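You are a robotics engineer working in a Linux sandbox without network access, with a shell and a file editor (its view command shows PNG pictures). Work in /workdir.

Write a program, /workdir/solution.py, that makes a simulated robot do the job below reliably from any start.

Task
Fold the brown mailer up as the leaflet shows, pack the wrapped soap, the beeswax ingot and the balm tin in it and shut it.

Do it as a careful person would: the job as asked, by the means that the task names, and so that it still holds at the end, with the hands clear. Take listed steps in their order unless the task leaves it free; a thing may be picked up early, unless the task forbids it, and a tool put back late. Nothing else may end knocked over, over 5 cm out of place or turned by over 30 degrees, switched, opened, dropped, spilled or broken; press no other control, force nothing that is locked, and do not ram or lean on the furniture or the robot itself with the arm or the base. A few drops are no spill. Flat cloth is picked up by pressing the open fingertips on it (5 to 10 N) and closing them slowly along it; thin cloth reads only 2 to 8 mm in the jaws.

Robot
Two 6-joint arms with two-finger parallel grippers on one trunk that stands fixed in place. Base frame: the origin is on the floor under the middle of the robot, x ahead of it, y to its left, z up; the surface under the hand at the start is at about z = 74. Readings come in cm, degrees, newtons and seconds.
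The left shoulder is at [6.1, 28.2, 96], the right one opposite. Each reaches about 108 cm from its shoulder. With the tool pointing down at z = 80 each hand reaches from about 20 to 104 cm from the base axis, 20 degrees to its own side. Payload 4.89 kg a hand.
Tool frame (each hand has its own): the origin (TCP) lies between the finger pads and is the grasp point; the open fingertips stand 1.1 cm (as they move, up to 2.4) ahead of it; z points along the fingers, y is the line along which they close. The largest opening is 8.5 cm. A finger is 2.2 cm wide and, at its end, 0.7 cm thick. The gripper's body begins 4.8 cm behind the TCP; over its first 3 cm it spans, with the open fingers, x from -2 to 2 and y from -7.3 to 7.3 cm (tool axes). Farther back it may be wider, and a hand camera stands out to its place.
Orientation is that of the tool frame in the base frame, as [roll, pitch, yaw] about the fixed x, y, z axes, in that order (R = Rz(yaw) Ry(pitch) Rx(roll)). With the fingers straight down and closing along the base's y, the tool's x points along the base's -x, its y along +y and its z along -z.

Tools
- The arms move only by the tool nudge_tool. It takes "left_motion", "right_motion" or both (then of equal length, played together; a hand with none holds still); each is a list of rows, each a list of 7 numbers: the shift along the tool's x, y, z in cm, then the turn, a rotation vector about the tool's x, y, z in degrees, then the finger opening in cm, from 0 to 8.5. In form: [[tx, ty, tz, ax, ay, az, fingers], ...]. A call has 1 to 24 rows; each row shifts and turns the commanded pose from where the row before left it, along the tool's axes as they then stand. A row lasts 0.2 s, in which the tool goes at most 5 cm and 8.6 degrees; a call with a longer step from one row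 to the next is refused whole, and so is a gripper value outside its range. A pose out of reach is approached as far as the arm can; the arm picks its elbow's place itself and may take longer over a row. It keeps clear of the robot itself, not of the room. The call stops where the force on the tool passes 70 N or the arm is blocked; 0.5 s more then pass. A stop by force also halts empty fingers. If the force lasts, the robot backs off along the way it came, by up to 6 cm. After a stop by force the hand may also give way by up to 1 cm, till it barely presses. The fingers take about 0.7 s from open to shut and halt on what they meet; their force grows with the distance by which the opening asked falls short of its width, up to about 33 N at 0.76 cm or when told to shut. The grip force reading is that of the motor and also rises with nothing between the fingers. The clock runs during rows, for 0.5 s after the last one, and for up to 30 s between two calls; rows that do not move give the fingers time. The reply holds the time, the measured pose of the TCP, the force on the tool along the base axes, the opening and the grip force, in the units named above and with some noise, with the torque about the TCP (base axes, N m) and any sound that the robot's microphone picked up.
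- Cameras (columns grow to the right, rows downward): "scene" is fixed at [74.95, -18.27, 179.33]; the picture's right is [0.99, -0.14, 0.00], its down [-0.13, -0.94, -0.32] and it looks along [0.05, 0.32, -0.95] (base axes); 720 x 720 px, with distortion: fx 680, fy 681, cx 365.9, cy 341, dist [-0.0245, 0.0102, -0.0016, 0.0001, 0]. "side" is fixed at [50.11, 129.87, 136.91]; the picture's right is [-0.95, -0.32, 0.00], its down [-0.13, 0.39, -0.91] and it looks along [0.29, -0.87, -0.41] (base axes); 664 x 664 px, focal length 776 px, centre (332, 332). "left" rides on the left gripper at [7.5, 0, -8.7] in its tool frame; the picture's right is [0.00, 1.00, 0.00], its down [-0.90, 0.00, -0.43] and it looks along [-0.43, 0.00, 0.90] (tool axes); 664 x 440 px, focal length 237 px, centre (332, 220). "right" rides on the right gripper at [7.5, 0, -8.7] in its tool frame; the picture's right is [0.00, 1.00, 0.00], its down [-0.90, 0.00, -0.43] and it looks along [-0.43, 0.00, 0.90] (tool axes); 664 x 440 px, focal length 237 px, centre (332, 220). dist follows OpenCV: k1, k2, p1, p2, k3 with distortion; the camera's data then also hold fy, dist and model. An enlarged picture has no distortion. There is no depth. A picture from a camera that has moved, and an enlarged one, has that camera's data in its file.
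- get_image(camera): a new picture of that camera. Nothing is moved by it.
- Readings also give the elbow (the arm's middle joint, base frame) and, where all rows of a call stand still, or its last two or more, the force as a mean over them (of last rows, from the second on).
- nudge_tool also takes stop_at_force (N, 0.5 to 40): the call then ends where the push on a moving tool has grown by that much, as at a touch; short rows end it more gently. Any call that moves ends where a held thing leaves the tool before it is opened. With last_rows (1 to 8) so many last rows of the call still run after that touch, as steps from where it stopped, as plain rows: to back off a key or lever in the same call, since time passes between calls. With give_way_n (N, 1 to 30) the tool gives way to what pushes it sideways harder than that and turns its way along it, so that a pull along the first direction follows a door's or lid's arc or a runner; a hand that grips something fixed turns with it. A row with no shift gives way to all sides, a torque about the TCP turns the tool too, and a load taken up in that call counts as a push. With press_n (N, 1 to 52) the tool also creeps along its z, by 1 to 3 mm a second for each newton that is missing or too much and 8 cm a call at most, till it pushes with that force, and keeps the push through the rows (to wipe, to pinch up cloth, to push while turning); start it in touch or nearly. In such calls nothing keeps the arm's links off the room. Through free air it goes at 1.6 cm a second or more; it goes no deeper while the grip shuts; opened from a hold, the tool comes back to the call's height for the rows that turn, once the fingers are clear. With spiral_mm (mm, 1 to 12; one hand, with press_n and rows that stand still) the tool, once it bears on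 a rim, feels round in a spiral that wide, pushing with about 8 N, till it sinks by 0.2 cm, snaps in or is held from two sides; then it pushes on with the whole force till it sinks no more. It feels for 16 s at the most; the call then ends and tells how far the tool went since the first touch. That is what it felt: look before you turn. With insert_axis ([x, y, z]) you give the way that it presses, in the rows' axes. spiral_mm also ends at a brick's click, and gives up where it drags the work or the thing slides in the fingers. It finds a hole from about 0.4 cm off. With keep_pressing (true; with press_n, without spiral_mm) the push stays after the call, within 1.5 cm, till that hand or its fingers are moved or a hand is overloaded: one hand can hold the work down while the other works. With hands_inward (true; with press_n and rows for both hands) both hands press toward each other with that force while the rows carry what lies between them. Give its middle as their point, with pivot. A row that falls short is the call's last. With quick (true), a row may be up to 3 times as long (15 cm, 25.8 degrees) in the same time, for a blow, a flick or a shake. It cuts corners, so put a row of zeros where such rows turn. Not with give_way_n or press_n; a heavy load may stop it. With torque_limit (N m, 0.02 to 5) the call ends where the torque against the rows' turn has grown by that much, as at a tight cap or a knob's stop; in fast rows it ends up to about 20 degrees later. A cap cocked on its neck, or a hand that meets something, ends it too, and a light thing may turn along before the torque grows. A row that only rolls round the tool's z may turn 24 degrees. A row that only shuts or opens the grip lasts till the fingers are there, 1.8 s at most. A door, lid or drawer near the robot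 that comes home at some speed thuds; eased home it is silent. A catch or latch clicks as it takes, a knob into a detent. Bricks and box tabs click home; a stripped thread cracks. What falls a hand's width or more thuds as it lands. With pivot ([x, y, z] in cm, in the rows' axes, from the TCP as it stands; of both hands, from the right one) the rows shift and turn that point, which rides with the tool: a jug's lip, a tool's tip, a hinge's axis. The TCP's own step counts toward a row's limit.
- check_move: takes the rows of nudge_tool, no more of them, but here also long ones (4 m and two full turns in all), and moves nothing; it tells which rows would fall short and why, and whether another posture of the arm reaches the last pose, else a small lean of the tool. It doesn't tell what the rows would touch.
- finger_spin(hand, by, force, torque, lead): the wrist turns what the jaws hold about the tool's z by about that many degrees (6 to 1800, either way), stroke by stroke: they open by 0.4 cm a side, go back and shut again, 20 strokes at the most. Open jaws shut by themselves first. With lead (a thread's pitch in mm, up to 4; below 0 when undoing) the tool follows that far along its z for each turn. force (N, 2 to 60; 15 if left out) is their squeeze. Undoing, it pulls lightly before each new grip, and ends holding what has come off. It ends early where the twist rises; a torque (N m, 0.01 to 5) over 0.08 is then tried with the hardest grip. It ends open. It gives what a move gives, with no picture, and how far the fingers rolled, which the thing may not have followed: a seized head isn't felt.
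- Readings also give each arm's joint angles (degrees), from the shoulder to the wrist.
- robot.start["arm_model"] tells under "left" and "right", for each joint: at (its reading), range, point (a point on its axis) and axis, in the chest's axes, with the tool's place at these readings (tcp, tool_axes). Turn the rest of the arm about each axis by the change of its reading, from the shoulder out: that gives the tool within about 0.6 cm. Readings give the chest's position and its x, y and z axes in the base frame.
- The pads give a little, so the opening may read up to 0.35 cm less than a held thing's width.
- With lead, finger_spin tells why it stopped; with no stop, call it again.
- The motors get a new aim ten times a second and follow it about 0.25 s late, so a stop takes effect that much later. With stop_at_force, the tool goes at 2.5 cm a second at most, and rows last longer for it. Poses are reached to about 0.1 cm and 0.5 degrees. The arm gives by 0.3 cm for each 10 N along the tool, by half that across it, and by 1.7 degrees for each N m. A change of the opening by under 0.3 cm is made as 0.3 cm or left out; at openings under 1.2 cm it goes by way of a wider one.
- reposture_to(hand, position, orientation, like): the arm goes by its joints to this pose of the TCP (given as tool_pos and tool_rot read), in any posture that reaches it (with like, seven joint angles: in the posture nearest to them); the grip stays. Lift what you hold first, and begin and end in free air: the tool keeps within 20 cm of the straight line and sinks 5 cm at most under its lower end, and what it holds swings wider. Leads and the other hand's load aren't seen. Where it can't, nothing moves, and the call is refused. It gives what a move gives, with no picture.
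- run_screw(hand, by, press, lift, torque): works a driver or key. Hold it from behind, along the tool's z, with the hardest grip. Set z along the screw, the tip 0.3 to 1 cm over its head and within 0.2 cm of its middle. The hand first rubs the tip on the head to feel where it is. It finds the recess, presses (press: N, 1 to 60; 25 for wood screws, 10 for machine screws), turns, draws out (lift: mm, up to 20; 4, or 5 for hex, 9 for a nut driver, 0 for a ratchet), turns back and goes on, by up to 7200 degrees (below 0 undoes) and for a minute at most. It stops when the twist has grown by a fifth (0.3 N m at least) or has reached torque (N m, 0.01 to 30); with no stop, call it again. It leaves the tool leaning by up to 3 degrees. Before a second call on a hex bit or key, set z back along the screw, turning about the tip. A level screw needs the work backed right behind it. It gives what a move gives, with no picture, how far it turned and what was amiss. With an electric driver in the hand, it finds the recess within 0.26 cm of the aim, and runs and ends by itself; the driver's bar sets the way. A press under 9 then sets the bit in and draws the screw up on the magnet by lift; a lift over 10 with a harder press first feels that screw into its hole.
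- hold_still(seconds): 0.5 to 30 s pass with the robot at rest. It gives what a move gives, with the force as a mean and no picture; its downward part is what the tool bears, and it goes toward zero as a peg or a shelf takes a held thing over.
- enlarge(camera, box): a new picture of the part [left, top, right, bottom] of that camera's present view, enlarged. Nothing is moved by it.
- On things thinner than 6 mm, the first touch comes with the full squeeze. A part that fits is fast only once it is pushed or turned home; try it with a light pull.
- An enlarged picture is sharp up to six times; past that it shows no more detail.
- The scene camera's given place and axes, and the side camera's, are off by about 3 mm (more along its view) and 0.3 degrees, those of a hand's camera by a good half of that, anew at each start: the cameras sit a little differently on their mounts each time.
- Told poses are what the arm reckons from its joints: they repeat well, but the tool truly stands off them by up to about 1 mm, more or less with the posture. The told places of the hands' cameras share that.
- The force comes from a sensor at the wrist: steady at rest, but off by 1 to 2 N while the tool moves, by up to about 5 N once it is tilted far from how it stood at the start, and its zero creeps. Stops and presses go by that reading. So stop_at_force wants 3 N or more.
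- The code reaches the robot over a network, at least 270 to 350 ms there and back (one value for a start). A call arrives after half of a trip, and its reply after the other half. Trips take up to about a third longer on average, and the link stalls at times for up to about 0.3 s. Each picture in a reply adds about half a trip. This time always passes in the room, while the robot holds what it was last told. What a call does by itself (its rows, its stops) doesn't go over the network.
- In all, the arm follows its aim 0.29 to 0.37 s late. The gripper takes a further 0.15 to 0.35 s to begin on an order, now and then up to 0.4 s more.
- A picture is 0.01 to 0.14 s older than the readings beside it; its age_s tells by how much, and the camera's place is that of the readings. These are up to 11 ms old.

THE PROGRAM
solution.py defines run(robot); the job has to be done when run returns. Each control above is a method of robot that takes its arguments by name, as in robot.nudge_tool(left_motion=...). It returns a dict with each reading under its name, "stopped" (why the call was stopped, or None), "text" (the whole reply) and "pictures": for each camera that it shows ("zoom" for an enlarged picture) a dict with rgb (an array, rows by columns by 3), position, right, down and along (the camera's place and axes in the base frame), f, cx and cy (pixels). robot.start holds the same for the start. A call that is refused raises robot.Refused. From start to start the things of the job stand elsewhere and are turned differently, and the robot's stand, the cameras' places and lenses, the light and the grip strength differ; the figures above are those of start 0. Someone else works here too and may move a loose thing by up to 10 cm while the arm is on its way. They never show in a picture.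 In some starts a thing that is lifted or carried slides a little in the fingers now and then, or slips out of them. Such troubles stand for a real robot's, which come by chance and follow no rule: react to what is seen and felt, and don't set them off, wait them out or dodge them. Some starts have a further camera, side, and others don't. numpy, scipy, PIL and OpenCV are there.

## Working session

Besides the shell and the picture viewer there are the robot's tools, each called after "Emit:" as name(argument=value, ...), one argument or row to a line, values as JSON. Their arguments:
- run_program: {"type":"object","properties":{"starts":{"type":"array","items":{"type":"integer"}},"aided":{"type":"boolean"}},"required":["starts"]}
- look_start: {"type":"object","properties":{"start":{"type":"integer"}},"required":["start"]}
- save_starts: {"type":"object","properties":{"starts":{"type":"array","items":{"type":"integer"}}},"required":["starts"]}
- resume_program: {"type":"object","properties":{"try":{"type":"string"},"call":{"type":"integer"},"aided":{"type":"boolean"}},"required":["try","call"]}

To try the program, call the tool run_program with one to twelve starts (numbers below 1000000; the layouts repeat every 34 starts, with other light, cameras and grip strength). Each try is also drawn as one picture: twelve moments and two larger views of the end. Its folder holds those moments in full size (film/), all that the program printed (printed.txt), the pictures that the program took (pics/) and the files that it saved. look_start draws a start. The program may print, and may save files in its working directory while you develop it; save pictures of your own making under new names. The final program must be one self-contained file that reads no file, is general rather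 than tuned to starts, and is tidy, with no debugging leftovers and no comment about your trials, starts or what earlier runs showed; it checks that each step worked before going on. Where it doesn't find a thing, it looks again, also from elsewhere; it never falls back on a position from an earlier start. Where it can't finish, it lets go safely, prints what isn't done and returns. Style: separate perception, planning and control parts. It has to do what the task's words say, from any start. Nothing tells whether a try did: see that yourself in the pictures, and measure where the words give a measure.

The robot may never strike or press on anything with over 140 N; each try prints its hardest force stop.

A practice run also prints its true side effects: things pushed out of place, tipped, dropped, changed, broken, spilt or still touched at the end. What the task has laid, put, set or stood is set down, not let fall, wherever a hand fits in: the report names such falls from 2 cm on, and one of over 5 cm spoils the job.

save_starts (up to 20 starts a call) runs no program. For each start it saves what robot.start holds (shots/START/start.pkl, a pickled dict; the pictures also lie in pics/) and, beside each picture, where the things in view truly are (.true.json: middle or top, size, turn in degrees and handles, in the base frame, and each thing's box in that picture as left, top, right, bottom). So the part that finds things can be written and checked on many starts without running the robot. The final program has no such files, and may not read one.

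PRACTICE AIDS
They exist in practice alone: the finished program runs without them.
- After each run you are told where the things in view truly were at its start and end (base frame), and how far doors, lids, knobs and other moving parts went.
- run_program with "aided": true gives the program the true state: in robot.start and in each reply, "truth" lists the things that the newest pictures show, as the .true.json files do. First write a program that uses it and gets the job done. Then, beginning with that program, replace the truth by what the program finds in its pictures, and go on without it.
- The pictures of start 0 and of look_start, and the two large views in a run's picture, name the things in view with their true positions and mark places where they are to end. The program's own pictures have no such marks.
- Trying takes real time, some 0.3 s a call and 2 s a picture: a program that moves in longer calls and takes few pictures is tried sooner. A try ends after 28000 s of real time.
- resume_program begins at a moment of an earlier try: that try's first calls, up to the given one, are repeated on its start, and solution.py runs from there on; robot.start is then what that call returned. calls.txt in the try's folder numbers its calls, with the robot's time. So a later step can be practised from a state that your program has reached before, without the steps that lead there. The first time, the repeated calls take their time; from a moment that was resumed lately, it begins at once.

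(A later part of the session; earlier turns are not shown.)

Emit:
run_program(
  starts=[29,19,25,16,12,4],
  aided=true,
)

```text
start 29: the program ran to its end; ended at 106 s after 53 calls; force stops 0; side effects: none; picture: runs/045_start29/film.png
truly, at the start (base frame, cm): brown mailer middle [75.8, 39.5, 74.1], turned -141.0 degrees; wrapped soap middle [89.3, -0.4, 75.8], turned -98.0 degrees; brown mailer inside top [76.0, 39.1, 74.3], turned -141.0 degrees; beeswax ingot middle [81.2, 0.7, 75.7], turned -98.0 degrees; balm tin middle [73.1, 1.9, 75.7], turned -98.0 degrees; brown mailer front wall middle [69.6, 47.0, 74.1], turned to 0.0 degrees (shut 90.0, open 0.0); brown mailer right front ear middle [59.7, 38.8, 74.1], turned to -0.0 degrees (shut 90.0, open 0.0); brown mailer right outer wall middle [65.1, 30.7, 74.1], turned to 0.0 degrees (shut 90.0, open 0.0); brown mailer right wall top middle [62.2, 28.4, 74.1], turned to 0.0 degrees (shut 90.0, open 0.0); brown mailer left front ear middle [79.6, 55.1, 74.1], turned to -0.0 degrees (shut 90.0, open 0.0); brown mailer right inner wall middle [59.4, 26.0, 74.1], turned to 0.0 degrees (shut 90.0, open 0.0); brown mailer back wall middle [82.0, 31.9, 74.1], turned to -0.0 degrees (shut 90.0, open 0.0); brown mailer left outer wall middle [86.4, 48.2, 74.1], turned to 0.0 degrees (shut 90.0, open 0.0); brown mailer right back ear middle [71.9, 23.8, 74.1], turned to 0.0 degrees (shut 90.0, open 0.0); brown mailer left wall top middle [89.3, 50.5, 74.1], turned to 0.0 degrees (shut 90.0, open 0.0); order board middle [81.2, 0.7, 74.4], turned -98.0 degrees
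truly, at the end (base frame, cm): brown mailer middle [60.3, 31.8, 74.1], turned -93.0 degrees; wrapped soap middle [89.3, -0.4, 75.8], turned -98.0 degrees; brown mailer inside top [60.7, 31.8, 74.3], turned -93.0 degrees; beeswax ingot middle [81.2, 0.7, 75.7], turned -98.0 degrees; balm tin middle [73.1, 1.9, 75.7], turned -98.0 degrees; brown mailer right front ear middle [50.1, 19.4, 74.1], turned to 0.0 degrees (shut 90.0, open 0.0); brown mailer front wall middle [50.6, 32.2, 74.1], turned to -1.4 degrees (shut 90.0, open 0.0); brown mailer left inner wall middle [61.4, 52.9, 74.2], turned to 0.0 degrees (shut 90.0, open 0.0); brown mailer left lid wing middle [70.4, 43.0, 86.9], turned to 0.0 degrees (shut 90.0, open 0.0); brown mailer left wall top middle [61.2, 49.2, 74.2], turned to 0.0 degrees (shut 90.0, open 0.0); brown mailer right outer wall middle [59.7, 18.0, 74.2], turned to 0.1 degrees (shut 90.0, open 0.0); brown mailer left outer wall middle [61.0, 45.5, 74.2], turned to 0.0 degrees (shut 90.0, open 0.0); brown mailer left back ear middle [68.2, 44.3, 77.3], turned to -1.1 degrees (shut 90.0, open 0.0); brown mailer right wall top middle [59.5, 14.3, 74.2], turned to -0.7 degrees (shut 90.0, open 0.0); brown mailer left front ear middle [51.3, 45.1, 74.0], turned to -1.4 degrees (shut 90.0, open 0.0); brown mailer right inner wall middle [59.3, 10.6, 74.2], turned to 0.7 degrees (shut 90.0, open 0.0)
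truly, parts that move: brown mailer front wall turns from 90 (shut) to 0 (open) degrees: 0 at the start, -1.6 to 0 on the way, -1.4 at the end; brown mailer right front ear turns from 90 (shut) to 0 (open) degrees: -0 at the start, -0 to -0 on the way, 0 at the end; brown mailer right outer wall turns from 90 (shut) to 0 (open) degrees: 0 at the start, 0 to 0.6 on the way, 0.1 at the end; brown mailer right wall top turns from 90 (shut) to 0 (open) degrees: 0 at the start, -0.9 to 0 on the way, -0.7 at the end; brown mailer left front ear turns from 90 (shut) to 0 (open) degrees: -0 at the start, -1.7 to -0 on the way, -1.4 at the end; brown mailer right inner wall turns from 90 (shut) to 0 (open) degrees: 0 at the start, 0 to 1 on the way, 0.7 at the end; brown mailer back wall turns from 90 (shut) to 0 (open) degrees: -0 at the start, -0.7 to 138.7 on the way, 75.8 at the end; brown mailer left outer wall turns from 90 (shut) to 0 (open) degrees: 0 at the start, 0 to 0.1 on the way, 0 at the end
FAIL the arm was stopped: stopped in row 24 (right hand): the arm was blocked; the commanded pose is now the measured one

start 19: the program ran to its end; ended at 146 s after 78 calls; force stops 0; side effects: none; picture: runs/045_start19/film.png
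truly, at the start (base frame, cm): brown mailer middle [73.8, 25.0, 74.1], turned -42.0 degrees; wrapped soap middle [82.9, -1.7, 75.8], turned -32.0 degrees; brown mailer inside top [74.1, 25.3, 74.3], turned -42.0 degrees; beeswax ingot middle [78.6, -8.6, 75.7], turned -32.0 degrees; balm tin middle [74.2, -15.6, 75.7], turned -32.0 degrees; brown mailer left back ear middle [70.7, 40.7, 74.1], turned to 0.0 degrees (shut 90.0, open 0.0); brown mailer left wall top middle [60.8, 36.6, 74.1], turned to 0.0 degrees (shut 90.0, open 0.0); brown mailer left outer wall middle [63.6, 34.1, 74.1], turned to 0.0 degrees (shut 90.0, open 0.0); brown mailer left inner wall middle [58.1, 39.1, 74.1], turned to 0.0 degrees (shut 90.0, open 0.0); brown mailer left lid wing middle [78.1, 47.3, 74.1], turned to 0.0 degrees (shut 90.0, open 0.0); brown mailer left front ear middle [57.8, 26.3, 74.1], turned to -0.0 degrees (shut 90.0, open 0.0); brown mailer back wall middle [80.4, 32.3, 74.1], turned to -0.0 degrees (shut 90.0, open 0.0); order board middle [78.6, -8.6, 74.4], turned -32.0 degrees; brown mailer lid middle [86.8, 39.4, 74.1], turned to -0.0 degrees (shut 90.0, open 0.0); brown mailer front wall middle [67.3, 17.7, 74.1], turned to 0.0 degrees (shut 90.0, open 0.0); brown mailer tuck flap middle [93.0, 46.4, 74.1], turned to -0.0 degrees (shut 90.0, open 0.0)
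truly, at the end (base frame, cm): brown mailer middle [61.1, 25.0, 74.1], turned -89.0 degrees; wrapped soap middle [82.9, -1.7, 75.8], turned -32.0 degrees; brown mailer inside top [61.5, 25.0, 74.3], turned -89.0 degrees; beeswax ingot middle [78.6, -8.6, 75.7], turned -32.0 degrees; balm tin middle [74.2, -15.6, 75.7], turned -32.0 degrees; brown mailer left inner wall middle [60.8, 46.2, 74.2], turned to -0.0 degrees (shut 90.0, open 0.0); brown mailer left front ear middle [54.0, 37.8, 77.4], turned to -1.1 degrees (shut 90.0, open 0.0); brown mailer left wall top middle [60.9, 42.5, 74.2], turned to 0.0 degrees (shut 90.0, open 0.0); brown mailer left lid wing middle [69.9, 36.9, 87.0], turned to 0.0 degrees (shut 90.0, open 0.0); brown mailer left outer wall middle [60.9, 38.7, 74.2], turned to 0.2 degrees (shut 90.0, open 0.0); brown mailer left back ear middle [68.1, 38.0, 77.3], turned to -1.2 degrees (shut 90.0, open 0.0); brown mailer right front ear middle [54.4, 12.0, 77.4], turned to -1.1 degrees (shut 90.0, open 0.0); brown mailer right wall top middle [61.4, 7.5, 74.2], turned to -0.7 degrees (shut 90.0, open 0.0); brown mailer right inner wall middle [61.4, 3.8, 74.2], turned to 0.6 degrees (shut 90.0, open 0.0); brown mailer right outer wall middle [61.3, 11.2, 74.2], turned to 0.1 degrees (shut 90.0, open 0.0); brown mailer lid middle [70.0, 25.1, 87.0], turned to 1.2 degrees (shut 90.0, open 0.0)
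truly, parts that move: brown mailer left back ear turns from 90 (shut) to 0 (open) degrees: 0 at the start, -1.2 to 0.3 on the way, -1.2 at the end; brown mailer left wall top turns from 90 (shut) to 0 (open) degrees: 0 at the start, 0 to 0 on the way, 0 at the end; brown mailer left outer wall turns from 90 (shut) to 0 (open) degrees: 0 at the start, 0 to 1.4 on the way, 0.2 at the end; brown mailer left inner wall turns from 90 (shut) to 0 (open) degrees: 0 at the start, 0 to 0 on the way, -0 at the end; brown mailer left lid wing turns from 90 (shut) to 0 (open) degrees: 0 at the start, 0 to 0 on the way, 0 at the end; brown mailer left front ear turns from 90 (shut) to 0 (open) degrees: -0 at the start, -8.6 to -0 on the way, -1.1 at the end; brown mailer back wall turns from 90 (shut) to 0 (open) degrees: -0 at the start, -0.7 to 139.1 on the way, 78.7 at the end; brown mailer lid turns from 90 (shut) to 0 (open) degrees: -0 at the start, -0 to 12.2 on the way, 1.2 at the end
FAIL front

start 25: the program ran to its end; ended at 156 s after 80 calls; force stops 0; side effects: none; picture: runs/045_start25/film.png
truly, at the start (base frame, cm): brown mailer middle [78.1, 24.3, 74.1], turned -35.0 degrees; wrapped soap middle [77.9, -27.1, 75.8], turned -167.0 degrees; brown mailer inside top [78.4, 24.6, 74.3], turned -35.0 degrees; beeswax ingot middle [76.1, -19.1, 75.7], turned -167.0 degrees; balm tin middle [74.2, -11.1, 75.7], turned -167.0 degrees; brown mailer left front ear middle [62.1, 23.7, 74.1], turned to -0.0 degrees (shut 90.0, open 0.0); brown mailer left outer wall middle [66.8, 32.1, 74.1], turned to -0.0 degrees (shut 90.0, open 0.0); brown mailer left wall top middle [63.8, 34.2, 74.1], turned to 0.0 degrees (shut 90.0, open 0.0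); brown mailer left inner wall middle [60.7, 36.3, 74.1], turned to 0.0 degrees (shut 90.0, open 0.0); brown mailer front wall middle [72.6, 16.2, 74.1], turned to 0.0 degrees (shut 90.0, open 0.0); brown mailer left back ear middle [73.1, 39.6, 74.1], turned to 0.0 degrees (shut 90.0, open 0.0); brown mailer back wall middle [83.7, 32.4, 74.1], turned to -0.0 degrees (shut 90.0, open 0.0); order board middle [76.1, -19.1, 74.4], turned -167.0 degrees; brown mailer right front ear middle [83.2, 9.0, 74.1], turned to -0.0 degrees (shut 90.0, open 0.0); brown mailer right outer wall middle [89.4, 16.5, 74.1], turned to 0.0 degrees (shut 90.0, open 0.0); brown mailer left lid wing middle [79.6, 47.0, 74.1], turned to 0.0 degrees (shut 90.0, open 0.0)
truly, at the end (base frame, cm): brown mailer middle [60.8, 21.7, 74.1], turned -92.0 degrees; wrapped soap middle [77.9, -27.1, 75.8], turned -167.0 degrees; brown mailer inside top [61.2, 21.7, 74.3], turned -92.0 degrees; beeswax ingot middle [76.1, -19.1, 75.7], turned -167.0 degrees; balm tin middle [74.2, -11.1, 75.7], turned -167.0 degrees; brown mailer left inner wall middle [61.5, 42.9, 74.2], turned to -0.0 degrees (shut 90.0, open 0.0); brown mailer left lid wing middle [70.0, 33.1, 87.0], turned to 0.1 degrees (shut 90.0, open 0.0); brown mailer left front ear middle [54.3, 34.8, 77.4], turned to -1.1 degrees (shut 90.0, open 0.0); brown mailer left wall top middle [61.3, 39.2, 74.2], turned to 0.0 degrees (shut 90.0, open 0.0); brown mailer left outer wall middle [61.2, 35.4, 74.2], turned to 0.2 degrees (shut 90.0, open 0.0); brown mailer left back ear middle [68.3, 34.3, 77.3], turned to -1.2 degrees (shut 90.0, open 0.0); brown mailer right front ear middle [53.4, 9.1, 77.4], turned to -1.1 degrees (shut 90.0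, open 0.0); brown mailer right wall top middle [60.2, 4.2, 74.2], turned to -0.8 degrees (shut 90.0, open 0.0); brown mailer right inner wall middle [60.0, 0.5, 74.2], turned to 0.7 degrees (shut 90.0, open 0.0); brown mailer right outer wall middle [60.3, 8.0, 74.2], turned to 0.1 degrees (shut 90.0, open 0.0); brown mailer lid middle [69.6, 21.4, 87.0], turned to 1.2 degrees (shut 90.0, open 0.0)
truly, parts that move: brown mailer left front ear turns from 90 (shut) to 0 (open) degrees: -0 at the start, -8 to -0 on the way, -1.1 at the end; brown mailer left outer wall turns from 90 (shut) to 0 (open) degrees: -0 at the start, -0 to 2 on the way, 0.2 at the end; brown mailer left wall top turns from 90 (shut) to 0 (open) degrees: 0 at the start, 0 to 0 on the way, 0 at the end; brown mailer left inner wall turns from 90 (shut) to 0 (open) degrees: 0 at the start, 0 to 0 on the way, -0 at the end; brown mailer front wall turns from 90 (shut) to 0 (open) degrees: 0 at the start, -1.7 to 138.8 on the way, 81.8 at the end; brown mailer left back ear turns from 90 (shut) to 0 (open) degrees: 0 at the start, -1.2 to 0.2 on the way, -1.2 at the end; brown mailer back wall turns from 90 (shut) to 0 (open) degrees: -0 at the start, -0.8 to 138.9 on the way, 78.7 at the end; brown mailer right front ear turns from 90 (shut) to 0 (open) degrees: -0 at the start, -8 to -0 on the way, -1.1 at the end
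FAIL front

start 16: the program ran to its end; ended at 131 s after 67 calls; force stops 0; side effects: none; picture: runs/045_start16/film.png
truly, at the start (base frame, cm): brown mailer middle [71.0, 32.1, 74.1], turned -101.0 degrees; wrapped soap middle [94.6, -7.0, 75.8], turned -52.0 degrees; brown mailer inside top [71.4, 32.0, 74.3], turned -101.0 degrees; beeswax ingot middle [88.1, -12.0, 75.7], turned -52.0 degrees; balm tin middle [81.6, -17.0, 75.7], turned -52.0 degrees; brown mailer front wall middle [61.4, 34.0, 74.1], turned to 0.0 degrees (shut 90.0, open 0.0); brown mailer right front ear middle [59.0, 21.3, 74.1], turned to -0.0 degrees (shut 90.0, open 0.0); brown mailer right outer wall middle [68.4, 18.6, 74.1], turned to 0.0 degrees (shut 90.0, open 0.0); brown mailer left front ear middle [64.0, 46.6, 74.1], turned to -0.0 degrees (shut 90.0, open 0.0); brown mailer right wall top middle [67.6, 14.9, 74.1], turned to 0.0 degrees (shut 90.0, open 0.0); brown mailer left outer wall middle [73.6, 45.6, 74.1], turned to 0.0 degrees (shut 90.0, open 0.0); brown mailer back wall middle [80.6, 30.2, 74.1], turned to -0.0 degrees (shut 90.0, open 0.0); brown mailer right inner wall middle [66.9, 11.3, 74.1], turned to 0.0 degrees (shut 90.0, open 0.0); brown mailer right back ear middle [78.0, 17.6, 74.1], turned to 0.0 degrees (shut 90.0, open 0.0); brown mailer left wall top middle [74.4, 49.3, 74.1], turned to 0.0 degrees (shut 90.0, open 0.0); brown mailer left back ear middle [83.0, 42.9, 74.1], turned to 0.0 degrees (shut 90.0, open 0.0)
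truly, at the end (base frame, cm): brown mailer middle [61.0, 22.0, 74.1], turned -90.0 degrees; wrapped soap middle [94.6, -7.0, 75.8], turned -52.0 degrees; brown mailer inside top [61.4, 22.0, 74.3], turned -90.0 degrees; beeswax ingot middle [88.1, -12.0, 75.7], turned -52.0 degrees; balm tin middle [81.6, -17.0, 75.7], turned -52.0 degrees; brown mailer left inner wall middle [60.9, 43.2, 74.2], turned to -0.0 degrees (shut 90.0, open 0.0); brown mailer left wall top middle [60.9, 39.5, 74.2], turned to 0.0 degrees (shut 90.0, open 0.0); brown mailer left front ear middle [54.0, 34.9, 77.4], turned to -1.1 degrees (shut 90.0, open 0.0); brown mailer left lid wing middle [70.0, 33.9, 87.0], turned to 0.0 degrees (shut 90.0, open 0.0); brown mailer left outer wall middle [60.9, 35.8, 74.2], turned to 0.1 degrees (shut 90.0, open 0.0); brown mailer left back ear middle [68.1, 35.0, 77.3], turned to -1.1 degrees (shut 90.0, open 0.0); brown mailer right front ear middle [54.2, 9.1, 77.4], turned to -1.1 degrees (shut 90.0, open 0.0); brown mailer right wall top middle [61.1, 4.6, 74.2], turned to -0.7 degrees (shut 90.0, open 0.0); brown mailer right inner wall middle [61.2, 0.9, 74.2], turned to 0.6 degrees (shut 90.0, open 0.0); brown mailer right outer wall middle [61.1, 8.3, 74.2], turned to 0.1 degrees (shut 90.0, open 0.0); brown mailer lid middle [70.1, 22.1, 86.9], turned to 1.1 degrees (shut 90.0, open 0.0)
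truly, parts that move: brown mailer front wall turns from 90 (shut) to 0 (open) degrees: 0 at the start, -1.7 to 138.5 on the way, 81.6 at the end; brown mailer right front ear turns from 90 (shut) to 0 (open) degrees: -0 at the start, -7.4 to -0 on the way, -1.1 at the end; brown mailer right outer wall turns from 90 (shut) to 0 (open) degrees: 0 at the start, 0 to 0.1 on the way, 0.1 at the end; brown mailer left front ear turns from 90 (shut) to 0 (open) degrees: -0 at the start, -7.4 to -0 on the way, -1.1 at the end; brown mailer right wall top turns from 90 (shut) to 0 (open) degrees: 0 at the start, -0.8 to 0 on the way, -0.7 at the end; brown mailer left outer wall turns from 90 (shut) to 0 (open) degrees: 0 at the start, 0 to 1.4 on the way, 0.1 at the end; brown mailer back wall turns from 90 (shut) to 0 (open) degrees: -0 at the start, -0.7 to 139 on the way, 77.9 at the end; brown mailer right inner wall turns from 90 (shut) to 0 (open) degrees: 0 at the start, 0 to 0.8 on the way, 0.6 at the end
FAIL front

start 12: the program ran to its end; ended at 101 s after 53 calls; force stops 0; side effects: none; picture: runs/045_start12/film.png
truly, at the start (base frame, cm): brown mailer middle [81.0, 28.4, 74.1], turned -167.0 degrees; wrapped soap middle [83.0, -17.8, 75.8], turned -119.0 degrees; brown mailer inside top [81.1, 28.0, 74.3], turned -167.0 degrees; beeswax ingot middle [75.8, -13.8, 75.7], turned -119.0 degrees; balm tin middle [68.7, -9.8, 75.7], turned -119.0 degrees; brown mailer right front ear middle [66.3, 35.0, 74.1], turned to -0.0 degrees (shut 90.0, open 0.0); brown mailer right wall top middle [63.9, 24.5, 74.1], turned to 0.0 degrees (shut 90.0, open 0.0); brown mailer right inner wall middle [60.3, 23.7, 74.1], turned to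 0.0 degrees (shut 90.0, open 0.0); brown mailer right outer wall middle [67.6, 25.4, 74.1], turned to 0.0 degrees (shut 90.0, open 0.0); brown mailer front wall middle [78.8, 37.9, 74.1], turned to 0.0 degrees (shut 90.0, open 0.0); order board middle [75.8, -13.8, 74.4], turned -119.0 degrees; brown mailer right back ear middle [70.6, 16.1, 74.1], turned to 0.0 degrees (shut 90.0, open 0.0); brown mailer back wall middle [83.1, 18.8, 74.1], turned to -0.0 degrees (shut 90.0, open 0.0); brown mailer right lid wing middle [73.8, 6.8, 74.1], turned to 0.0 degrees (shut 90.0, open 0.0); brown mailer left front ear middle [91.4, 40.7, 74.1], turned to -0.0 degrees (shut 90.0, open 0.0); brown mailer left outer wall middle [94.4, 31.5, 74.1], turned to 0.0 degrees (shut 90.0, open 0.0)
truly, at the end (base frame, cm): brown mailer middle [45.8, -4.6, 6.9], turned -96.0 degrees; wrapped soap middle [83.0, -17.8, 75.8], turned -119.0 degrees; brown mailer inside top [45.4, -4.5, 7.0], turned -96.0 degrees; beeswax ingot middle [75.8, -13.8, 75.7], turned -119.0 degrees; balm tin middle [68.7, -9.8, 75.7], turned -119.0 degrees; order board middle [75.8, -13.8, 74.4], turned -119.0 degrees
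truly, parts that move: brown mailer right front ear turns from 90 (shut) to 0 (open) degrees: -0 at the start, -0 to -0 on the way, 0 at the end; brown mailer right wall top turns from 90 (shut) to 0 (open) degrees: 0 at the start, -0.4 to 0.1 on the way, 0.1 at the end; brown mailer right inner wall turns from 90 (shut) to 0 (open) degrees: 0 at the start, 0 to 0.4 on the way, 0.4 at the end; brown mailer right outer wall turns from 90 (shut) to 0 (open) degrees: 0 at the start, -0.6 to 0.1 on the way, -0.6 at the end; brown mailer front wall turns from 90 (shut) to 0 (open) degrees: 0 at the start, -1.7 to 0 on the way, -1.5 at the end; brown mailer right back ear turns from 90 (shut) to 0 (open) degrees: 0 at the start, 0 to 0.2 on the way, 0.2 at the end; brown mailer back wall turns from 90 (shut) to 0 (open) degrees: -0 at the start, -0.8 to 99 on the way, 58.4 at the end; brown mailer right lid wing turns from 90 (shut) to 0 (open) degrees: 0 at the start, 0 to 0 on the way, 0 at the end
FAIL back

start 4: the program ran to its end; ended at 103 s after 54 calls; force stops 0; side effects: none; picture: runs/045_start4/film.png
truly, at the start (base frame, cm): brown mailer middle [69.6, 21.6, 74.1], turned -71.0 degrees; wrapped soap middle [66.6, -9.8, 75.8], turned 77.0 degrees; brown mailer inside top [69.9, 21.8, 74.3], turned -71.0 degrees; beeswax ingot middle [74.6, -11.6, 75.7], turned 77.0 degrees; balm tin middle [82.6, -13.4, 75.7], turned 77.0 degrees; order board middle [74.6, -11.6, 74.4], turned 77.0 degrees; brown mailer left outer wall middle [65.1, 34.6, 74.1], turned to 0.0 degrees (shut 90.0, open 0.0); brown mailer left wall top middle [63.9, 38.2, 74.1], turned to 0.0 degrees (shut 90.0, open 0.0); brown mailer left back ear middle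 [74.5, 37.0, 74.1], turned to 0.0 degrees (shut 90.0, open 0.0); brown mailer left front ear middle [56.2, 30.7, 74.1], turned to -0.0 degrees (shut 90.0, open 0.0); brown mailer back wall middle [78.8, 24.8, 74.1], turned to -0.0 degrees (shut 90.0, open 0.0); brown mailer front wall middle [60.3, 18.5, 74.1], turned to 0.0 degrees (shut 90.0, open 0.0); brown mailer left inner wall middle [62.7, 41.7, 74.1], turned to 0.0 degrees (shut 90.0, open 0.0); brown mailer left lid wing middle [84.2, 39.1, 74.1], turned to 0.0 degrees (shut 90.0, open 0.0); brown mailer lid middle [87.9, 28.0, 74.1], turned to -0.0 degrees (shut 90.0, open 0.0); brown mailer right outer wall middle [74.0, 8.6, 74.1], turned to 0.0 degrees (shut 90.0, open 0.0)
truly, at the end (base frame, cm): brown mailer middle [60.7, 23.9, 74.1], turned -92.0 degrees; wrapped soap middle [66.6, -9.8, 75.8], turned 77.0 degrees; brown mailer inside top [61.1, 23.9, 74.3], turned -92.0 degrees; beeswax ingot middle [74.6, -11.6, 75.7], turned 77.0 degrees; balm tin middle [82.6, -13.4, 75.7], turned 77.0 degrees; brown mailer front wall middle [50.9, 24.3, 74.1], turned to -1.5 degrees (shut 90.0, open 0.0); brown mailer right front ear middle [50.5, 11.4, 74.0], turned to -0.5 degrees (shut 90.0, open 0.0); brown mailer left lid wing middle [69.9, 35.3, 87.1], turned to 0.0 degrees (shut 90.0, open 0.0); brown mailer left inner wall middle [61.4, 45.1, 74.2], turned to 0.0 degrees (shut 90.0, open 0.0); brown mailer left wall top middle [61.3, 41.4, 74.2], turned to 0.0 degrees (shut 90.0, open 0.0); brown mailer left front ear middle [51.5, 37.1, 74.1], turned to -0.0 degrees (shut 90.0, open 0.0); brown mailer left outer wall middle [61.2, 37.7, 74.2], turned to 0.0 degrees (shut 90.0, open 0.0); brown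 mailer left back ear middle [68.2, 36.5, 77.3], turned to -1.1 degrees (shut 90.0, open 0.0); brown mailer right outer wall middle [60.2, 10.2, 74.2], turned to 0.1 degrees (shut 90.0, open 0.0); brown mailer right wall top middle [60.0, 6.4, 74.2], turned to -0.7 degrees (shut 90.0, open 0.0); brown mailer back wall middle [67.7, 23.7, 77.5], turned to 78.9 degrees (shut 90.0, open 0.0)
truly, parts that move: brown mailer left outer wall turns from 90 (shut) to 0 (open) degrees: 0 at the start, 0 to 0.1 on the way, 0 at the end; brown mailer left wall top turns from 90 (shut) to 0 (open) degrees: 0 at the start, 0 to 0 on the way, 0 at the end; brown mailer left back ear turns from 90 (shut) to 0 (open) degrees: 0 at the start, -1.1 to 0 on the way, -1.1 at the end; brown mailer left front ear turns from 90 (shut) to 0 (open) degrees: -0 at the start, -0 to -0 on the way, -0 at the end; brown mailer back wall turns from 90 (shut) to 0 (open) degrees: -0 at the start, -0.8 to 138.8 on the way, 78.9 at the end; brown mailer front wall turns from 90 (shut) to 0 (open) degrees: 0 at the start, -1.8 to 0 on the way, -1.5 at the end; brown mailer left inner wall turns from 90 (shut) to 0 (open) degrees: 0 at the start, 0 to 0 on the way, 0 at the end; brown mailer left lid wing turns from 90 (shut) to 0 (open) degrees: 0 at the start, 0 to 0 on the way, 0 at the end
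FAIL the arm was stopped: stopped in row 4 (right hand): the arm was blocked; the commanded pose is now the measured one
```

```bash
cd /workdir; ./lg 045_start12 +1 200 | tail -32; ./lg 045_start29 9 200 | head -8;  grep -n "FAIL" -B6 runs/045_start29/log.txt | cut -c1-250; grep -n "FAIL" -B7 -A22 runs/045_start4/log.txt | cut -c1-250; ./lg 045_start25 +1 200 | grep -v "^\[[0-9]*\] t=" | head -24
```

```text
[42] LOOK back broken (60.46 24.59 -94.3 t4) back=26
[43] fold back t=77.9 | l [-7.14 0.1 20.64] F[-1.1 0.5 1. ] g0.0/32 p-16 | r [19.83 1.92 0.12] F[ 2.6 -5.1 22.3] g8.56/3 p25
[44] t=81.7 | l [-1.12 -2.81 7.41] F[-2. 1.4 2.2] g0.0/33 p-4 | r [19.84 1.89 0.11] F[ 3.8 -5.6 21.6] g8.56/2 p25
[45] t=89.5 | r [19.84 1.9 0.12] F[ 3.8 -5.5 21.5] g8.56/2 p25
[46] ease t=95.3 | l [-7.07 8.92 21.43] F[-0.7 -0.1 -0.4] g0.0/32 p-20 | r [19.84 1.91 0.13] F[ 3.3 -5.8 21.7] g8.56/2 p25
[47] t=96.4 | l [-7.09 10.56 21.21] F[-1.6 -0.5 0.9] g0.0/33 p-19 | r [19.83 1.91 0.13] F[ 3.9 -5.3 22. ] g8.56/2 p25
[48] away t=98.2 | l [-21.07 12.58 21.18] F[-0.9 0.1 0.1] g0.0/32 p-29 | r [19.88 1.89 8.14] F[ 0.4 -0.5 -0.1] g8.53/0 p25 ['heard: thud']
[51] LOOK back done (45.80 -4.60 -96.0 t149) 
FAIL back clock: 98.2
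left_tool_pos: [74.73, 46.51, 96.74]
left_tool_rot: [-179.8, -49.9, -94.7]
left_contact_force: [0.2, 0.9, 0.1]
left_ft_torque: [-0.06, -0.02, -0.03]
left_finger_gap: 0.0
left_gripper_force: 31.9
left_joint angles: [-28.6, 38.9, 0.0, 67.9, 73.9, 50.1, 44.6]
left_elbow: [29.79, 54.19, 129.1]
right_tool_pos: [60.85, 4.34, 83.21]
right_tool_rot: [180.0, 15.1, -92.9]
right_contact_force: [-0.5, -0.4, -0.1]
right_ft_torque: [0.07, -0.06, -0.03]
right_finger_gap: 8.53
right_gripper_force: 0.0
right_joint angles: [24.9, 37.4, 0.0, 91.3, 135.8, 76.7, -61.4]
right_elbow: [29.1, -30.48, 129.8]
left joints allow a turn about the tool's z of: [220.0, -130.0]
right joints allow a turn about the tool's z of: [230.0, -110.0]
chest position: [0.0, -0.02, 96.02]
chest axes: [[1.0, 0.0001, 0.0], [-0.0001, 1.0, 0.0001], [0.0, -0.0001, 1.0]]
heard: thud
[52] LOOK scene ([45.8, -4.6, 6.9], -96.0, 149) 
[53] LOOK side ([45.8, -4.6, 6.9], -96.0, 149) 
/workdir/runs/045_start29
right joints allow a turn about the tool's z of: [80.0, -260.0]
the right upper arm leant on something, up to 47 N
chest position: [0.06, 0.0, 96.0]
chest axes: [[1.0, 0.0, -0.0007], [0.0, 1.0, -0.0002], [0.0007, 0.0002, 1.0]]
hardest press of base, trunk or arm so far: 43 N
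stops so far: 1
stopped in row 24 (right hand): the arm was blocked; the commanded pose is now the measured one
30-[44]  t=88.5  | r [20.03  1.68  0.33] F[ 3.4 -3.2 27.9] g8.55/2 p30
31-[45] ease t=94.4  | l [-6.99  8.91 21.33] F[ 1.5 -0.4 -2.2] g0.0/32 p-26 | r [20.02  1.69  0.33] F[ 3.4 -3.5 28.3] g8.55/3 p30
32-[46]  t=95.6  | l [-7.03 10.48 21.05] F[ 1.2  0.3 -1.4] g0.0/32 p-25 | r [20.02  1.69  0.33] F[ 3.6 -3.1 28.1] g8.55/3 p30
33-[47] away t=97.5  | l [-20.97  12.56  21.02] F[ 1.8 -0.  -1.2] g0.0/31 p-34 | r [19.98  1.56  7.98] F[ 0.1 -1.   0.6] g8.48/0 p30
34-[50] LOOK back done (60.30 31.81 -92.8 t0) back=76
35-[51] before front t=105.0 stopped in row 24 (right hand): the arm was blocked; the commanded pose is now the measured one | l [-22.05  -1.96  13.94] F[ 0.7  0.5 -0.6] g0.0/32 p-38 | r [  7.02 -14.29   4.56] F[ 1.1 -2.   0.1] g0.0/34 p52 ['the righ
36:FAIL the arm was stopped: stopped in row 24 (right hand): the arm was blocked; the commanded pose is now the measured one clock: 105.0
30-[44]  t=83.2  | r [19.83  1.68  0.41] F[ 2.9 -3.6 30.2] g8.56/1 p24
31-[45] ease t=89.2  | l [-7.08  8.95 21.36] F[-0.8 -2.1  0.3] g0.0/16 p-20 | r [19.82  1.69  0.41] F[ 2.8 -3.3 30. ] g8.56/0 p24
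32-[46]  t=90.5  | l [-7.03 10.53 21.1 ] F[-0.9 -1.8 -0.5] g0.0/16 p-19 | r [19.82  1.69  0.41] F[ 3.2 -3.3 30.1] g8.56/0 p24
33-[47] away t=92.2  | l [-21.08  12.62  21.07] F[-0.4 -2.5  0. ] g0.0/16 p-29 | r [19.87  1.57  8.  ] F[-0.4 -0.8 -1.3] g8.52/0 p24
34-[50] LOOK back done (60.70 23.92 -92.1 t0) back=79
35-[51] before front t=99.7  | l [-22.15  -1.97  14.01] F[ 0.  -0.4 -0.2] g0.0/16 p-31 | r [  5.24 -14.58   3.86] F[ 0.5 -2.9 -0.7] g0.0/16 p49
36-[52]  t=101.3 stopped in row 4 (right hand): the arm was blocked; the commanded pose is now the measured one | l [-22.13  -1.97  14.03] F[-0.4 -0.3 -0.5] g0.0/16 p-31 | r [  2.93 -14.69   2.33] F[-0.1 -3.3 -0.7] g0.0/16 p52 ['the right upper arm l
37:FAIL the arm was stopped: stopped in row 4 (right hand): the arm was blocked; the commanded pose is now the measured one clock: 101.3
38-left_tool_pos: [59.6, 47.31, 90.13]
39-left_tool_rot: [-150.1, 0.0, 177.7]
40-left_contact_force: [-0.3, 0.4, -0.5]
41-left_ft_torque: [-0.08, 0.01, 0.05]
42-left_finger_gap: 0.0
43-left_gripper_force: 16.0
44-left_joint angles: [-31.4, 18.4, 0.0, 106.1, 106.7, 65.5, -37.7]
45-left_elbow: [17.8, 48.39, 136.29]
46-right_tool_pos: [44.27, 20.25, 77.56]
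47-right_tool_rot: [120.6, 0.4, 128.3]
48-right_contact_force: [-3.3, 0.2, -0.7]
49-right_ft_torque: [0.07, -0.33, -0.26]
50-right_finger_gap: 0.0
51-right_gripper_force: 15.6
52-right_joint angles: [51.8, 57.5, 0.0, 105.7, 221.9, 101.8, 96.7]
53-right_elbow: [27.6, -13.4, 118.79]
54-left joints allow a turn about the tool's z of: [130.0, -210.0]
55-right joints allow a turn about the tool's z of: [70.0, -270.0]
56-the right upper arm leant on something, up to 18 N
57-chest position: [0.01, -0.01, 95.99]
58-chest axes: [[1.0, 0.0, 0.0], [0.0, 1.0, 0.0001], [0.0, -0.0001, 1.0]]
59-stops so far: 1
/workdir/runs/045_start25
[1] aside t=3.0 | l [-45.83 16.65 13.99] F[ 0.5 -0. -0.3] g0.0/31 p-42 | r [ 2.13 -52.34 14.13] F[0.1 0.1 0.1] g0.0/28 p11
[4] LOOK aside (78.10 24.30 -35.0 t0) 
[5] calibrate t=7.2 | l [-20.47 11.63 22. ] F[-0.4 0.1 -0.5] g8.52/0 p-16 | r [ 0.16 -17.81 22.11] F[-0.2 0.6 -0.2] g8.52/0 p30
[8] LOOK calibrate0 (78.12 24.28 -34.8 t0) 
[9] calibrate t=12.8 | l [-20.46 11.72 22.04] F[-0.3 0.1 -0.3] g8.52/0 p-16 | r [ 0.1 -17.84 22.1 ] F[-0.6 0.4 0.4] g8.52/0 p30
[12] LOOK calibrate1 (78.12 24.28 -34.8 t0) 
[13] check_move every row is in reach
[14] check_move right hand would fall short: row 1, 2 (row 1: joint 3 at its end (1 is at the shoulder); short by 7.
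[15] check_move every row is in reach
[16] check_move right hand would fall short: row 1, 2 (row 1: joint 3 at its end (1 is at the shoulder); short by 25
[19] to hold t=23.5 | l [-0.02 3.98 1.53] F[-0.4 -0.5 0.4] g8.52/0 p1
[20] hold t=25.4 | l [-0.05 4.01 0.25] F[-3.2 -1.4 11.3] g8.56/0 p1
[21] drag t=28.8 | l [-11.68 5.35 0.23] F[ 4.6 -1. 10.5] g8.64/2 p-6
[25] LOOK dragged (71.32 29.28 -38.7 t0) 
[26] check_move every row is in reach
[27] check_move every row is in reach
[28] to cage t=36.5 | l [-17.56 8.74 6. ] F[-0.4 0.5 -0.4] g0.0/31 p-19 | r [17.51 -8.61 6.04] F[-0.2 -0.3 0. ] g0.0/30 p28
[31] LOOK over cage (71.32 29.28 -38.7 t0) 
[33] cage t=43.0 | l [-16.64 7.77 -0.03] F[-2.2 2.7 5. ] g0.0/31 p-17 | r [16.58 -7.74 -0. ] F[ 1.3 -1.5 2.4] g0.0/31 p28
[34] carry 0 t=48.8 | l [-11.54 9.08 -0.03] F[-4.1 1.3 6.3] g0.0/30 p-14 | r [ 7.22 -22.32 -0.02] F[1.8 0. 2.7] g0.0/30 p31
[36] uncage t=55.4 | l [-20.35 11.44 14.02] F[-0. -0.1 -0.4] g0.0/31 p-12 | r [ 20.28 -11.56 14.19] F[-0.1 -0.2 -0.5] g0.0/31 p33
[39] LOOK placed (60.70 22.04 -89.9 t0) 
[40] to seesaw t=62.4 | l [-11.95 27.62 2.42] F[-0.6 0.9 1.5] g0.0/30 p-18 | r [ 2.93 -10.77 1.72] F[ 0.3 -0.3 0.5] g0.0/30 p42
```

```bash
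cd /workdir; for n in 12 16 4; do ./lg 045_start$n +1 200 | sed -n '/LOOK placed/,/back done/p'; echo; done; ./lg 045_start19 +1 200 | sed -n '/back done/,/front done/p'
```

```text
[27] LOOK placed (60.62 25.07 -90.3 t0) 
[28] to seesaw t=47.5 | l [-12.08 27.73 2.43] F[-1.4 -0. -0.5] g0.0/32 p-20 | r [ 2.97 -10.83 1.76] F[ 0.2 0.2 -0.7] g0.0/32 p44
[29] seesaw t=50.0 | r [ 2.99 -10.83 -0.72] F[1.1 0.6 0.4] g0.0/32 p44
[30] under t=51.8 | l [-7.09 27.73 2.42] F[-1.2 0.7 -0.1] g0.0/32 p-16
[31] let down t=53.9 | r [ 3. -10.83 1.5 ] F[ 1. 0.2 -0.6] g0.0/32 p44
[32] to hold t=55.9 | r [2.02 0.98 2.12] F[ 1. 0.1 -0.5] g0.0/32 p40
[33] hold t=57.8 | r [1.99 1.08 0.53] F[ 3.6 0.6 13.6] g0.0/32 p40
[36] LOOK flap lifted (60.50 24.70 -92.8 t0) back=7 front=-2 lid=5
[37] break back t=64.5 | l [-7.13 26.31 8.65] F[-1.3 -0.7 0.5] g0.0/32 p-16 | r [1.57 1.35 0.54] F[ 3.7 1.3 13.9] g0.0/32 p40
[38] to hold t=68.5 | r [20.01 1.32 1.95] F[0.2 0.1 0.4] g8.53/0 p25
[39] hold t=70.6 | r [20. 1.29 0.36] F[ 2.9 -6. 25.4] g8.56/2 p25
[42] LOOK back broken (60.46 24.59 -94.3 t4) back=26
[43] fold back t=77.9 | l [-7.14 0.1 20.64] F[-1.1 0.5 1. ] g0.0/32 p-16 | r [19.83 1.92 0.12] F[ 2.6 -5.1 22.3] g8.56/3 p25
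[44] t=81.7 | l [-1.12 -2.81 7.41] F[-2. 1.4 2.2] g0.0/33 p-4 | r [19.84 1.89 0.11] F[ 3.8 -5.6 21.6] g8.56/2 p25
[45] t=89.5 | r [19.84 1.9 0.12] F[ 3.8 -5.5 21.5] g8.56/2 p25
[46] ease t=95.3 | l [-7.07 8.92 21.43] F[-0.7 -0.1 -0.4] g0.0/32 p-20 | r [19.84 1.91 0.13] F[ 3.3 -5.8 21.7] g8.56/2 p25
[47] t=96.4 | l [-7.09 10.56 21.21] F[-1.6 -0.5 0.9] g0.0/33 p-19 | r [19.83 1.91 0.13] F[ 3.9 -5.3 22. ] g8.56/2 p25
[48] away t=98.2 | l [-21.07 12.58 21.18] F[-0.9 0.1 0.1] g0.0/32 p-29 | r [19.88 1.89 8.14] F[ 0.4 -0.5 -0.1] g8.53/0 p25 ['heard: thud']
[51] LOOK back done (45.80 -4.60 -96.0 t149) 

[26] LOOK placed (60.72 22.10 -89.8 t0) 
[27] to seesaw t=40.2 | l [-11.94 27.71 2.43] F[-1.9 -1.5 0.3] g0.0/22 p-18 | r [ 2.9 -10.89 1.57] F[-0.8 0.4 -0.2] g0.0/20 p42
[28] seesaw t=42.7 | r [ 2.94 -10.79 -0.92] F[-1.1 1. 1.2] g0.0/21 p42
[29] under t=44.5 | l [-6.93 27.69 2.35] F[-2.5 -0.7 -0.3] g0.0/21 p-15
[30] let down t=46.6 | r [ 2.94 -10.81 1.29] F[-1. 0.8 -0.9] g0.0/20 p42
[31] to hold t=48.6 | r [1.97 1.02 1.92] F[-0.5 0.7 -0.3] g0.0/20 p38
[32] hold t=50.5 | r [1.97 1.05 0.54] F[ 3.7 0.7 16.5] g0.0/20 p38
[35] LOOK flap lifted (60.70 22.04 -90.5 t0) back=9 front=-2 lid=6
[36] break back t=57.2 | l [-6.96 26.29 8.56] F[-2.8 -1. 0.3] g0.0/22 p-14 | r [1.89 1.13 0.54] F[ 3.5 0.6 17.1] g0.0/20 p38
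[37] to hold t=61.3 | r [19.98 1.22 1.7 ] F[-0.9 0.7 -0.1] g8.53/0 p22
[38] hold t=63.4 | r [19.95 1.3 0.49] F[ 2.4 -6.4 31.6] g8.56/1 p22
[41] LOOK back broken (60.70 22.01 -91.1 t0) back=29
[42] fold back t=71.4 | l [-6.96 0.17 20.5 ] F[-1.6 -0.6 1.4] g0.0/22 p-15 | r [19.91 1.53 0.49] F[ 0.6 -4.5 31.9] g8.6/1 p22
[43] t=75.1 | l [-0.97 -2.64 7.29] F[1.1 2.6 3.1] g0.0/22 p-2 | r [19.91 1.54 0.49] F[ 2.5 -3.6 31.6] g8.6/1 p22
[44] t=82.9 | r [19.9 1.54 0.49] F[ 2.4 -3. 31.6] g8.6/1 p22
[45] ease t=88.6 | l [-6.94 8.97 21.29] F[-1.8 -1.7 -0.2] g0.0/22 p-18 | r [19.9 1.55 0.49] F[ 2.1 -2.8 31.7] g8.6/1 p22
[46] t=89.9 | l [-6.88 10.65 20.98] F[-2.2 -1.5 -0.2] g0.0/22 p-18 | r [19.9 1.55 0.49] F[ 2.9 -2.1 31.3] g8.6/2 p22
[47] away t=91.6 | l [-20.93 12.67 20.97] F[-1.6 -1.4 0.1] g0.0/22 p-28 | r [19.91 1.41 7.93] F[-0.5 0.5 -0.3] g8.53/0 p22
[50] LOOK back done (60.61 22.00 -90.7 t0) back=79

[26] LOOK placed (60.80 24.16 -89.5 t0) 
[27] to seesaw t=40.8 | l [-12.09 27.71 2.34] F[-0.8 -1.3 0.1] g0.0/15 p-20 | r [ 2.98 -10.8 1.6 ] F[-0.2 -1.1 -1.3] g0.0/16 p43
[28] seesaw t=43.3 | r [ 2.91 -10.76 -0.86] F[ 0.1 -0.6 0.7] g0.0/17 p43
[29] under t=45.1 | l [-7.05 27.67 2.33] F[-1.6 -1.7 0.2] g0.0/16 p-16
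[30] let down t=47.2 | r [ 2.94 -10.77 1.39] F[-0.1 -1.5 -1.1] g0.0/17 p43
[31] to hold t=49.2 | r [1.95 1.07 1.97] F[ 0.5 -0.7 -0.5] g0.0/17 p39
[32] hold t=51.2 | r [1.92 1.13 0.53] F[ 0.3 -0.6 13.8] g0.0/16 p39
[35] LOOK flap lifted (60.70 24.00 -91.1 t0) back=8 front=-2 lid=6
[36] break back t=58.0 | l [-7.08 26.32 8.54] F[-0.9 -1.6 0.5] g0.0/16 p-16 | r [1.75 1.36 0.5 ] F[ 0.8 0.4 14.2] g0.0/17 p39
[37] to hold t=61.9 | r [19.99 1.28 1.79] F[ 0. -0.2 -0.7] g8.52/0 p24
[38] hold t=64.1 | r [19.97 1.34 0.43] F[ 3.3 -4.5 30.5] g8.56/1 p24
[41] LOOK back broken (60.70 23.90 -92.0 t0) 
[42] fold back t=71.6 | l [-7.11 0.11 20.59] F[-1.2 -0.1 -0.1] g0.0/16 p-16 | r [19.83 1.67 0.42] F[ 3. -4.3 30.9] g8.56/0 p24
[43] t=75.4 | l [-1.07 -2.73 7.39] F[-0.2 2.5 2.1] g0.0/16 p-3 | r [19.83 1.68 0.42] F[ 3.4 -3.8 30.5] g8.56/1 p24
[44] t=83.2 | r [19.83 1.68 0.41] F[ 2.9 -3.6 30.2] g8.56/1 p24
[45] ease t=89.2 | l [-7.08 8.95 21.36] F[-0.8 -2.1 0.3] g0.0/16 p-20 | r [19.82 1.69 0.41] F[ 2.8 -3.3 30. ] g8.56/0 p24
[46] t=90.5 | l [-7.03 10.53 21.1 ] F[-0.9 -1.8 -0.5] g0.0/16 p-19 | r [19.82 1.69 0.41] F[ 3.2 -3.3 30.1] g8.56/0 p24
[47] away t=92.2 | l [-21.08 12.62 21.07] F[-0.4 -2.5 0. ] g0.0/16 p-29 | r [19.87 1.57 8. ] F[-0.4 -0.8 -1.3] g8.52/0 p24
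[50] LOOK back done (60.70 23.92 -92.1 t0) back=79

[61] LOOK back done (60.81 24.95 -90.1 t0) back=79
[62] before front t=113.0 | l [-22.08 -2. 13.97] F[-0. 0.6 -0.7] g0.0/19 p-33 | r [ 5.37 -14.58 3.77] F[ 0.4 -1.4 -0.2] g0.0/20 p48
[63] t=114.8 | l [-22.08 -2. 13.98] F[ 0.2 0.6 -0.7] g0.0/19 p-33 | r [ 2.78 -14.7 -4.4 ] F[-0.5 -1.2 0.1] g0.0/20 p51
[64] to hold t=117.3 | l [-7.5 0.95 1.91] F[-0. 0.2 -0.8] g0.0/19 p-23
[65] hold t=119.5 | l [-7.55 0.97 0.62] F[ 4.1 -7.1 36.9] g0.0/18 p-23 ['the right upper arm leant on something, up to 9 N']
[66] break front t=122.5 | l [-7.56 1. 0.64] F[ 3.8 -6.5 37.1] g0.0/18 p-23 | r [ 2.81 -10.97 2.87] F[-0.3 -2.7 -5. ] g0.0/20 p48 ['the right upper arm leant on something, up to 11 N']
[69] LOOK front broken (60.90 24.98 -90.0 t1) back=79 front=44
[70] fold front 147 t=128.1 | l [-7.52 1.02 0.63] F[ 3.3 -3.6 35. ] g0.0/19 p-23 | r [ 2.77 -2.73 4.07] F[-0.8 -8.3 5.5] g0.0/20 p42
[71] t=135.9 | l [-7.54 1.07 0.62] F[ 3. -2.2 34.9] g0.0/20 p-23 | r [ 2.78 -2.62 4.06] F[-1.2 -6. 5.1] g0.0/20 p42
[72] ease t=140.2 | l [-7.55 1.05 0.63] F[ 3.1 -2. 35.3] g0.0/19 p-23 | r [ 2.77 -8.91 4.86] F[-0.7 -1.1 0.5] g0.0/20 p47
[73] t=143.4 | l [-20.05 -2.01 11.96] F[ 0.5 0.2 -0.5] g0.0/19 p-31 | r [ 16.78 -11.88 16.83] F[-0.8 -1.5 0.3] g0.0/20 p37
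[76] LOOK front done (61.13 25.00 -89.2 t0) 
```

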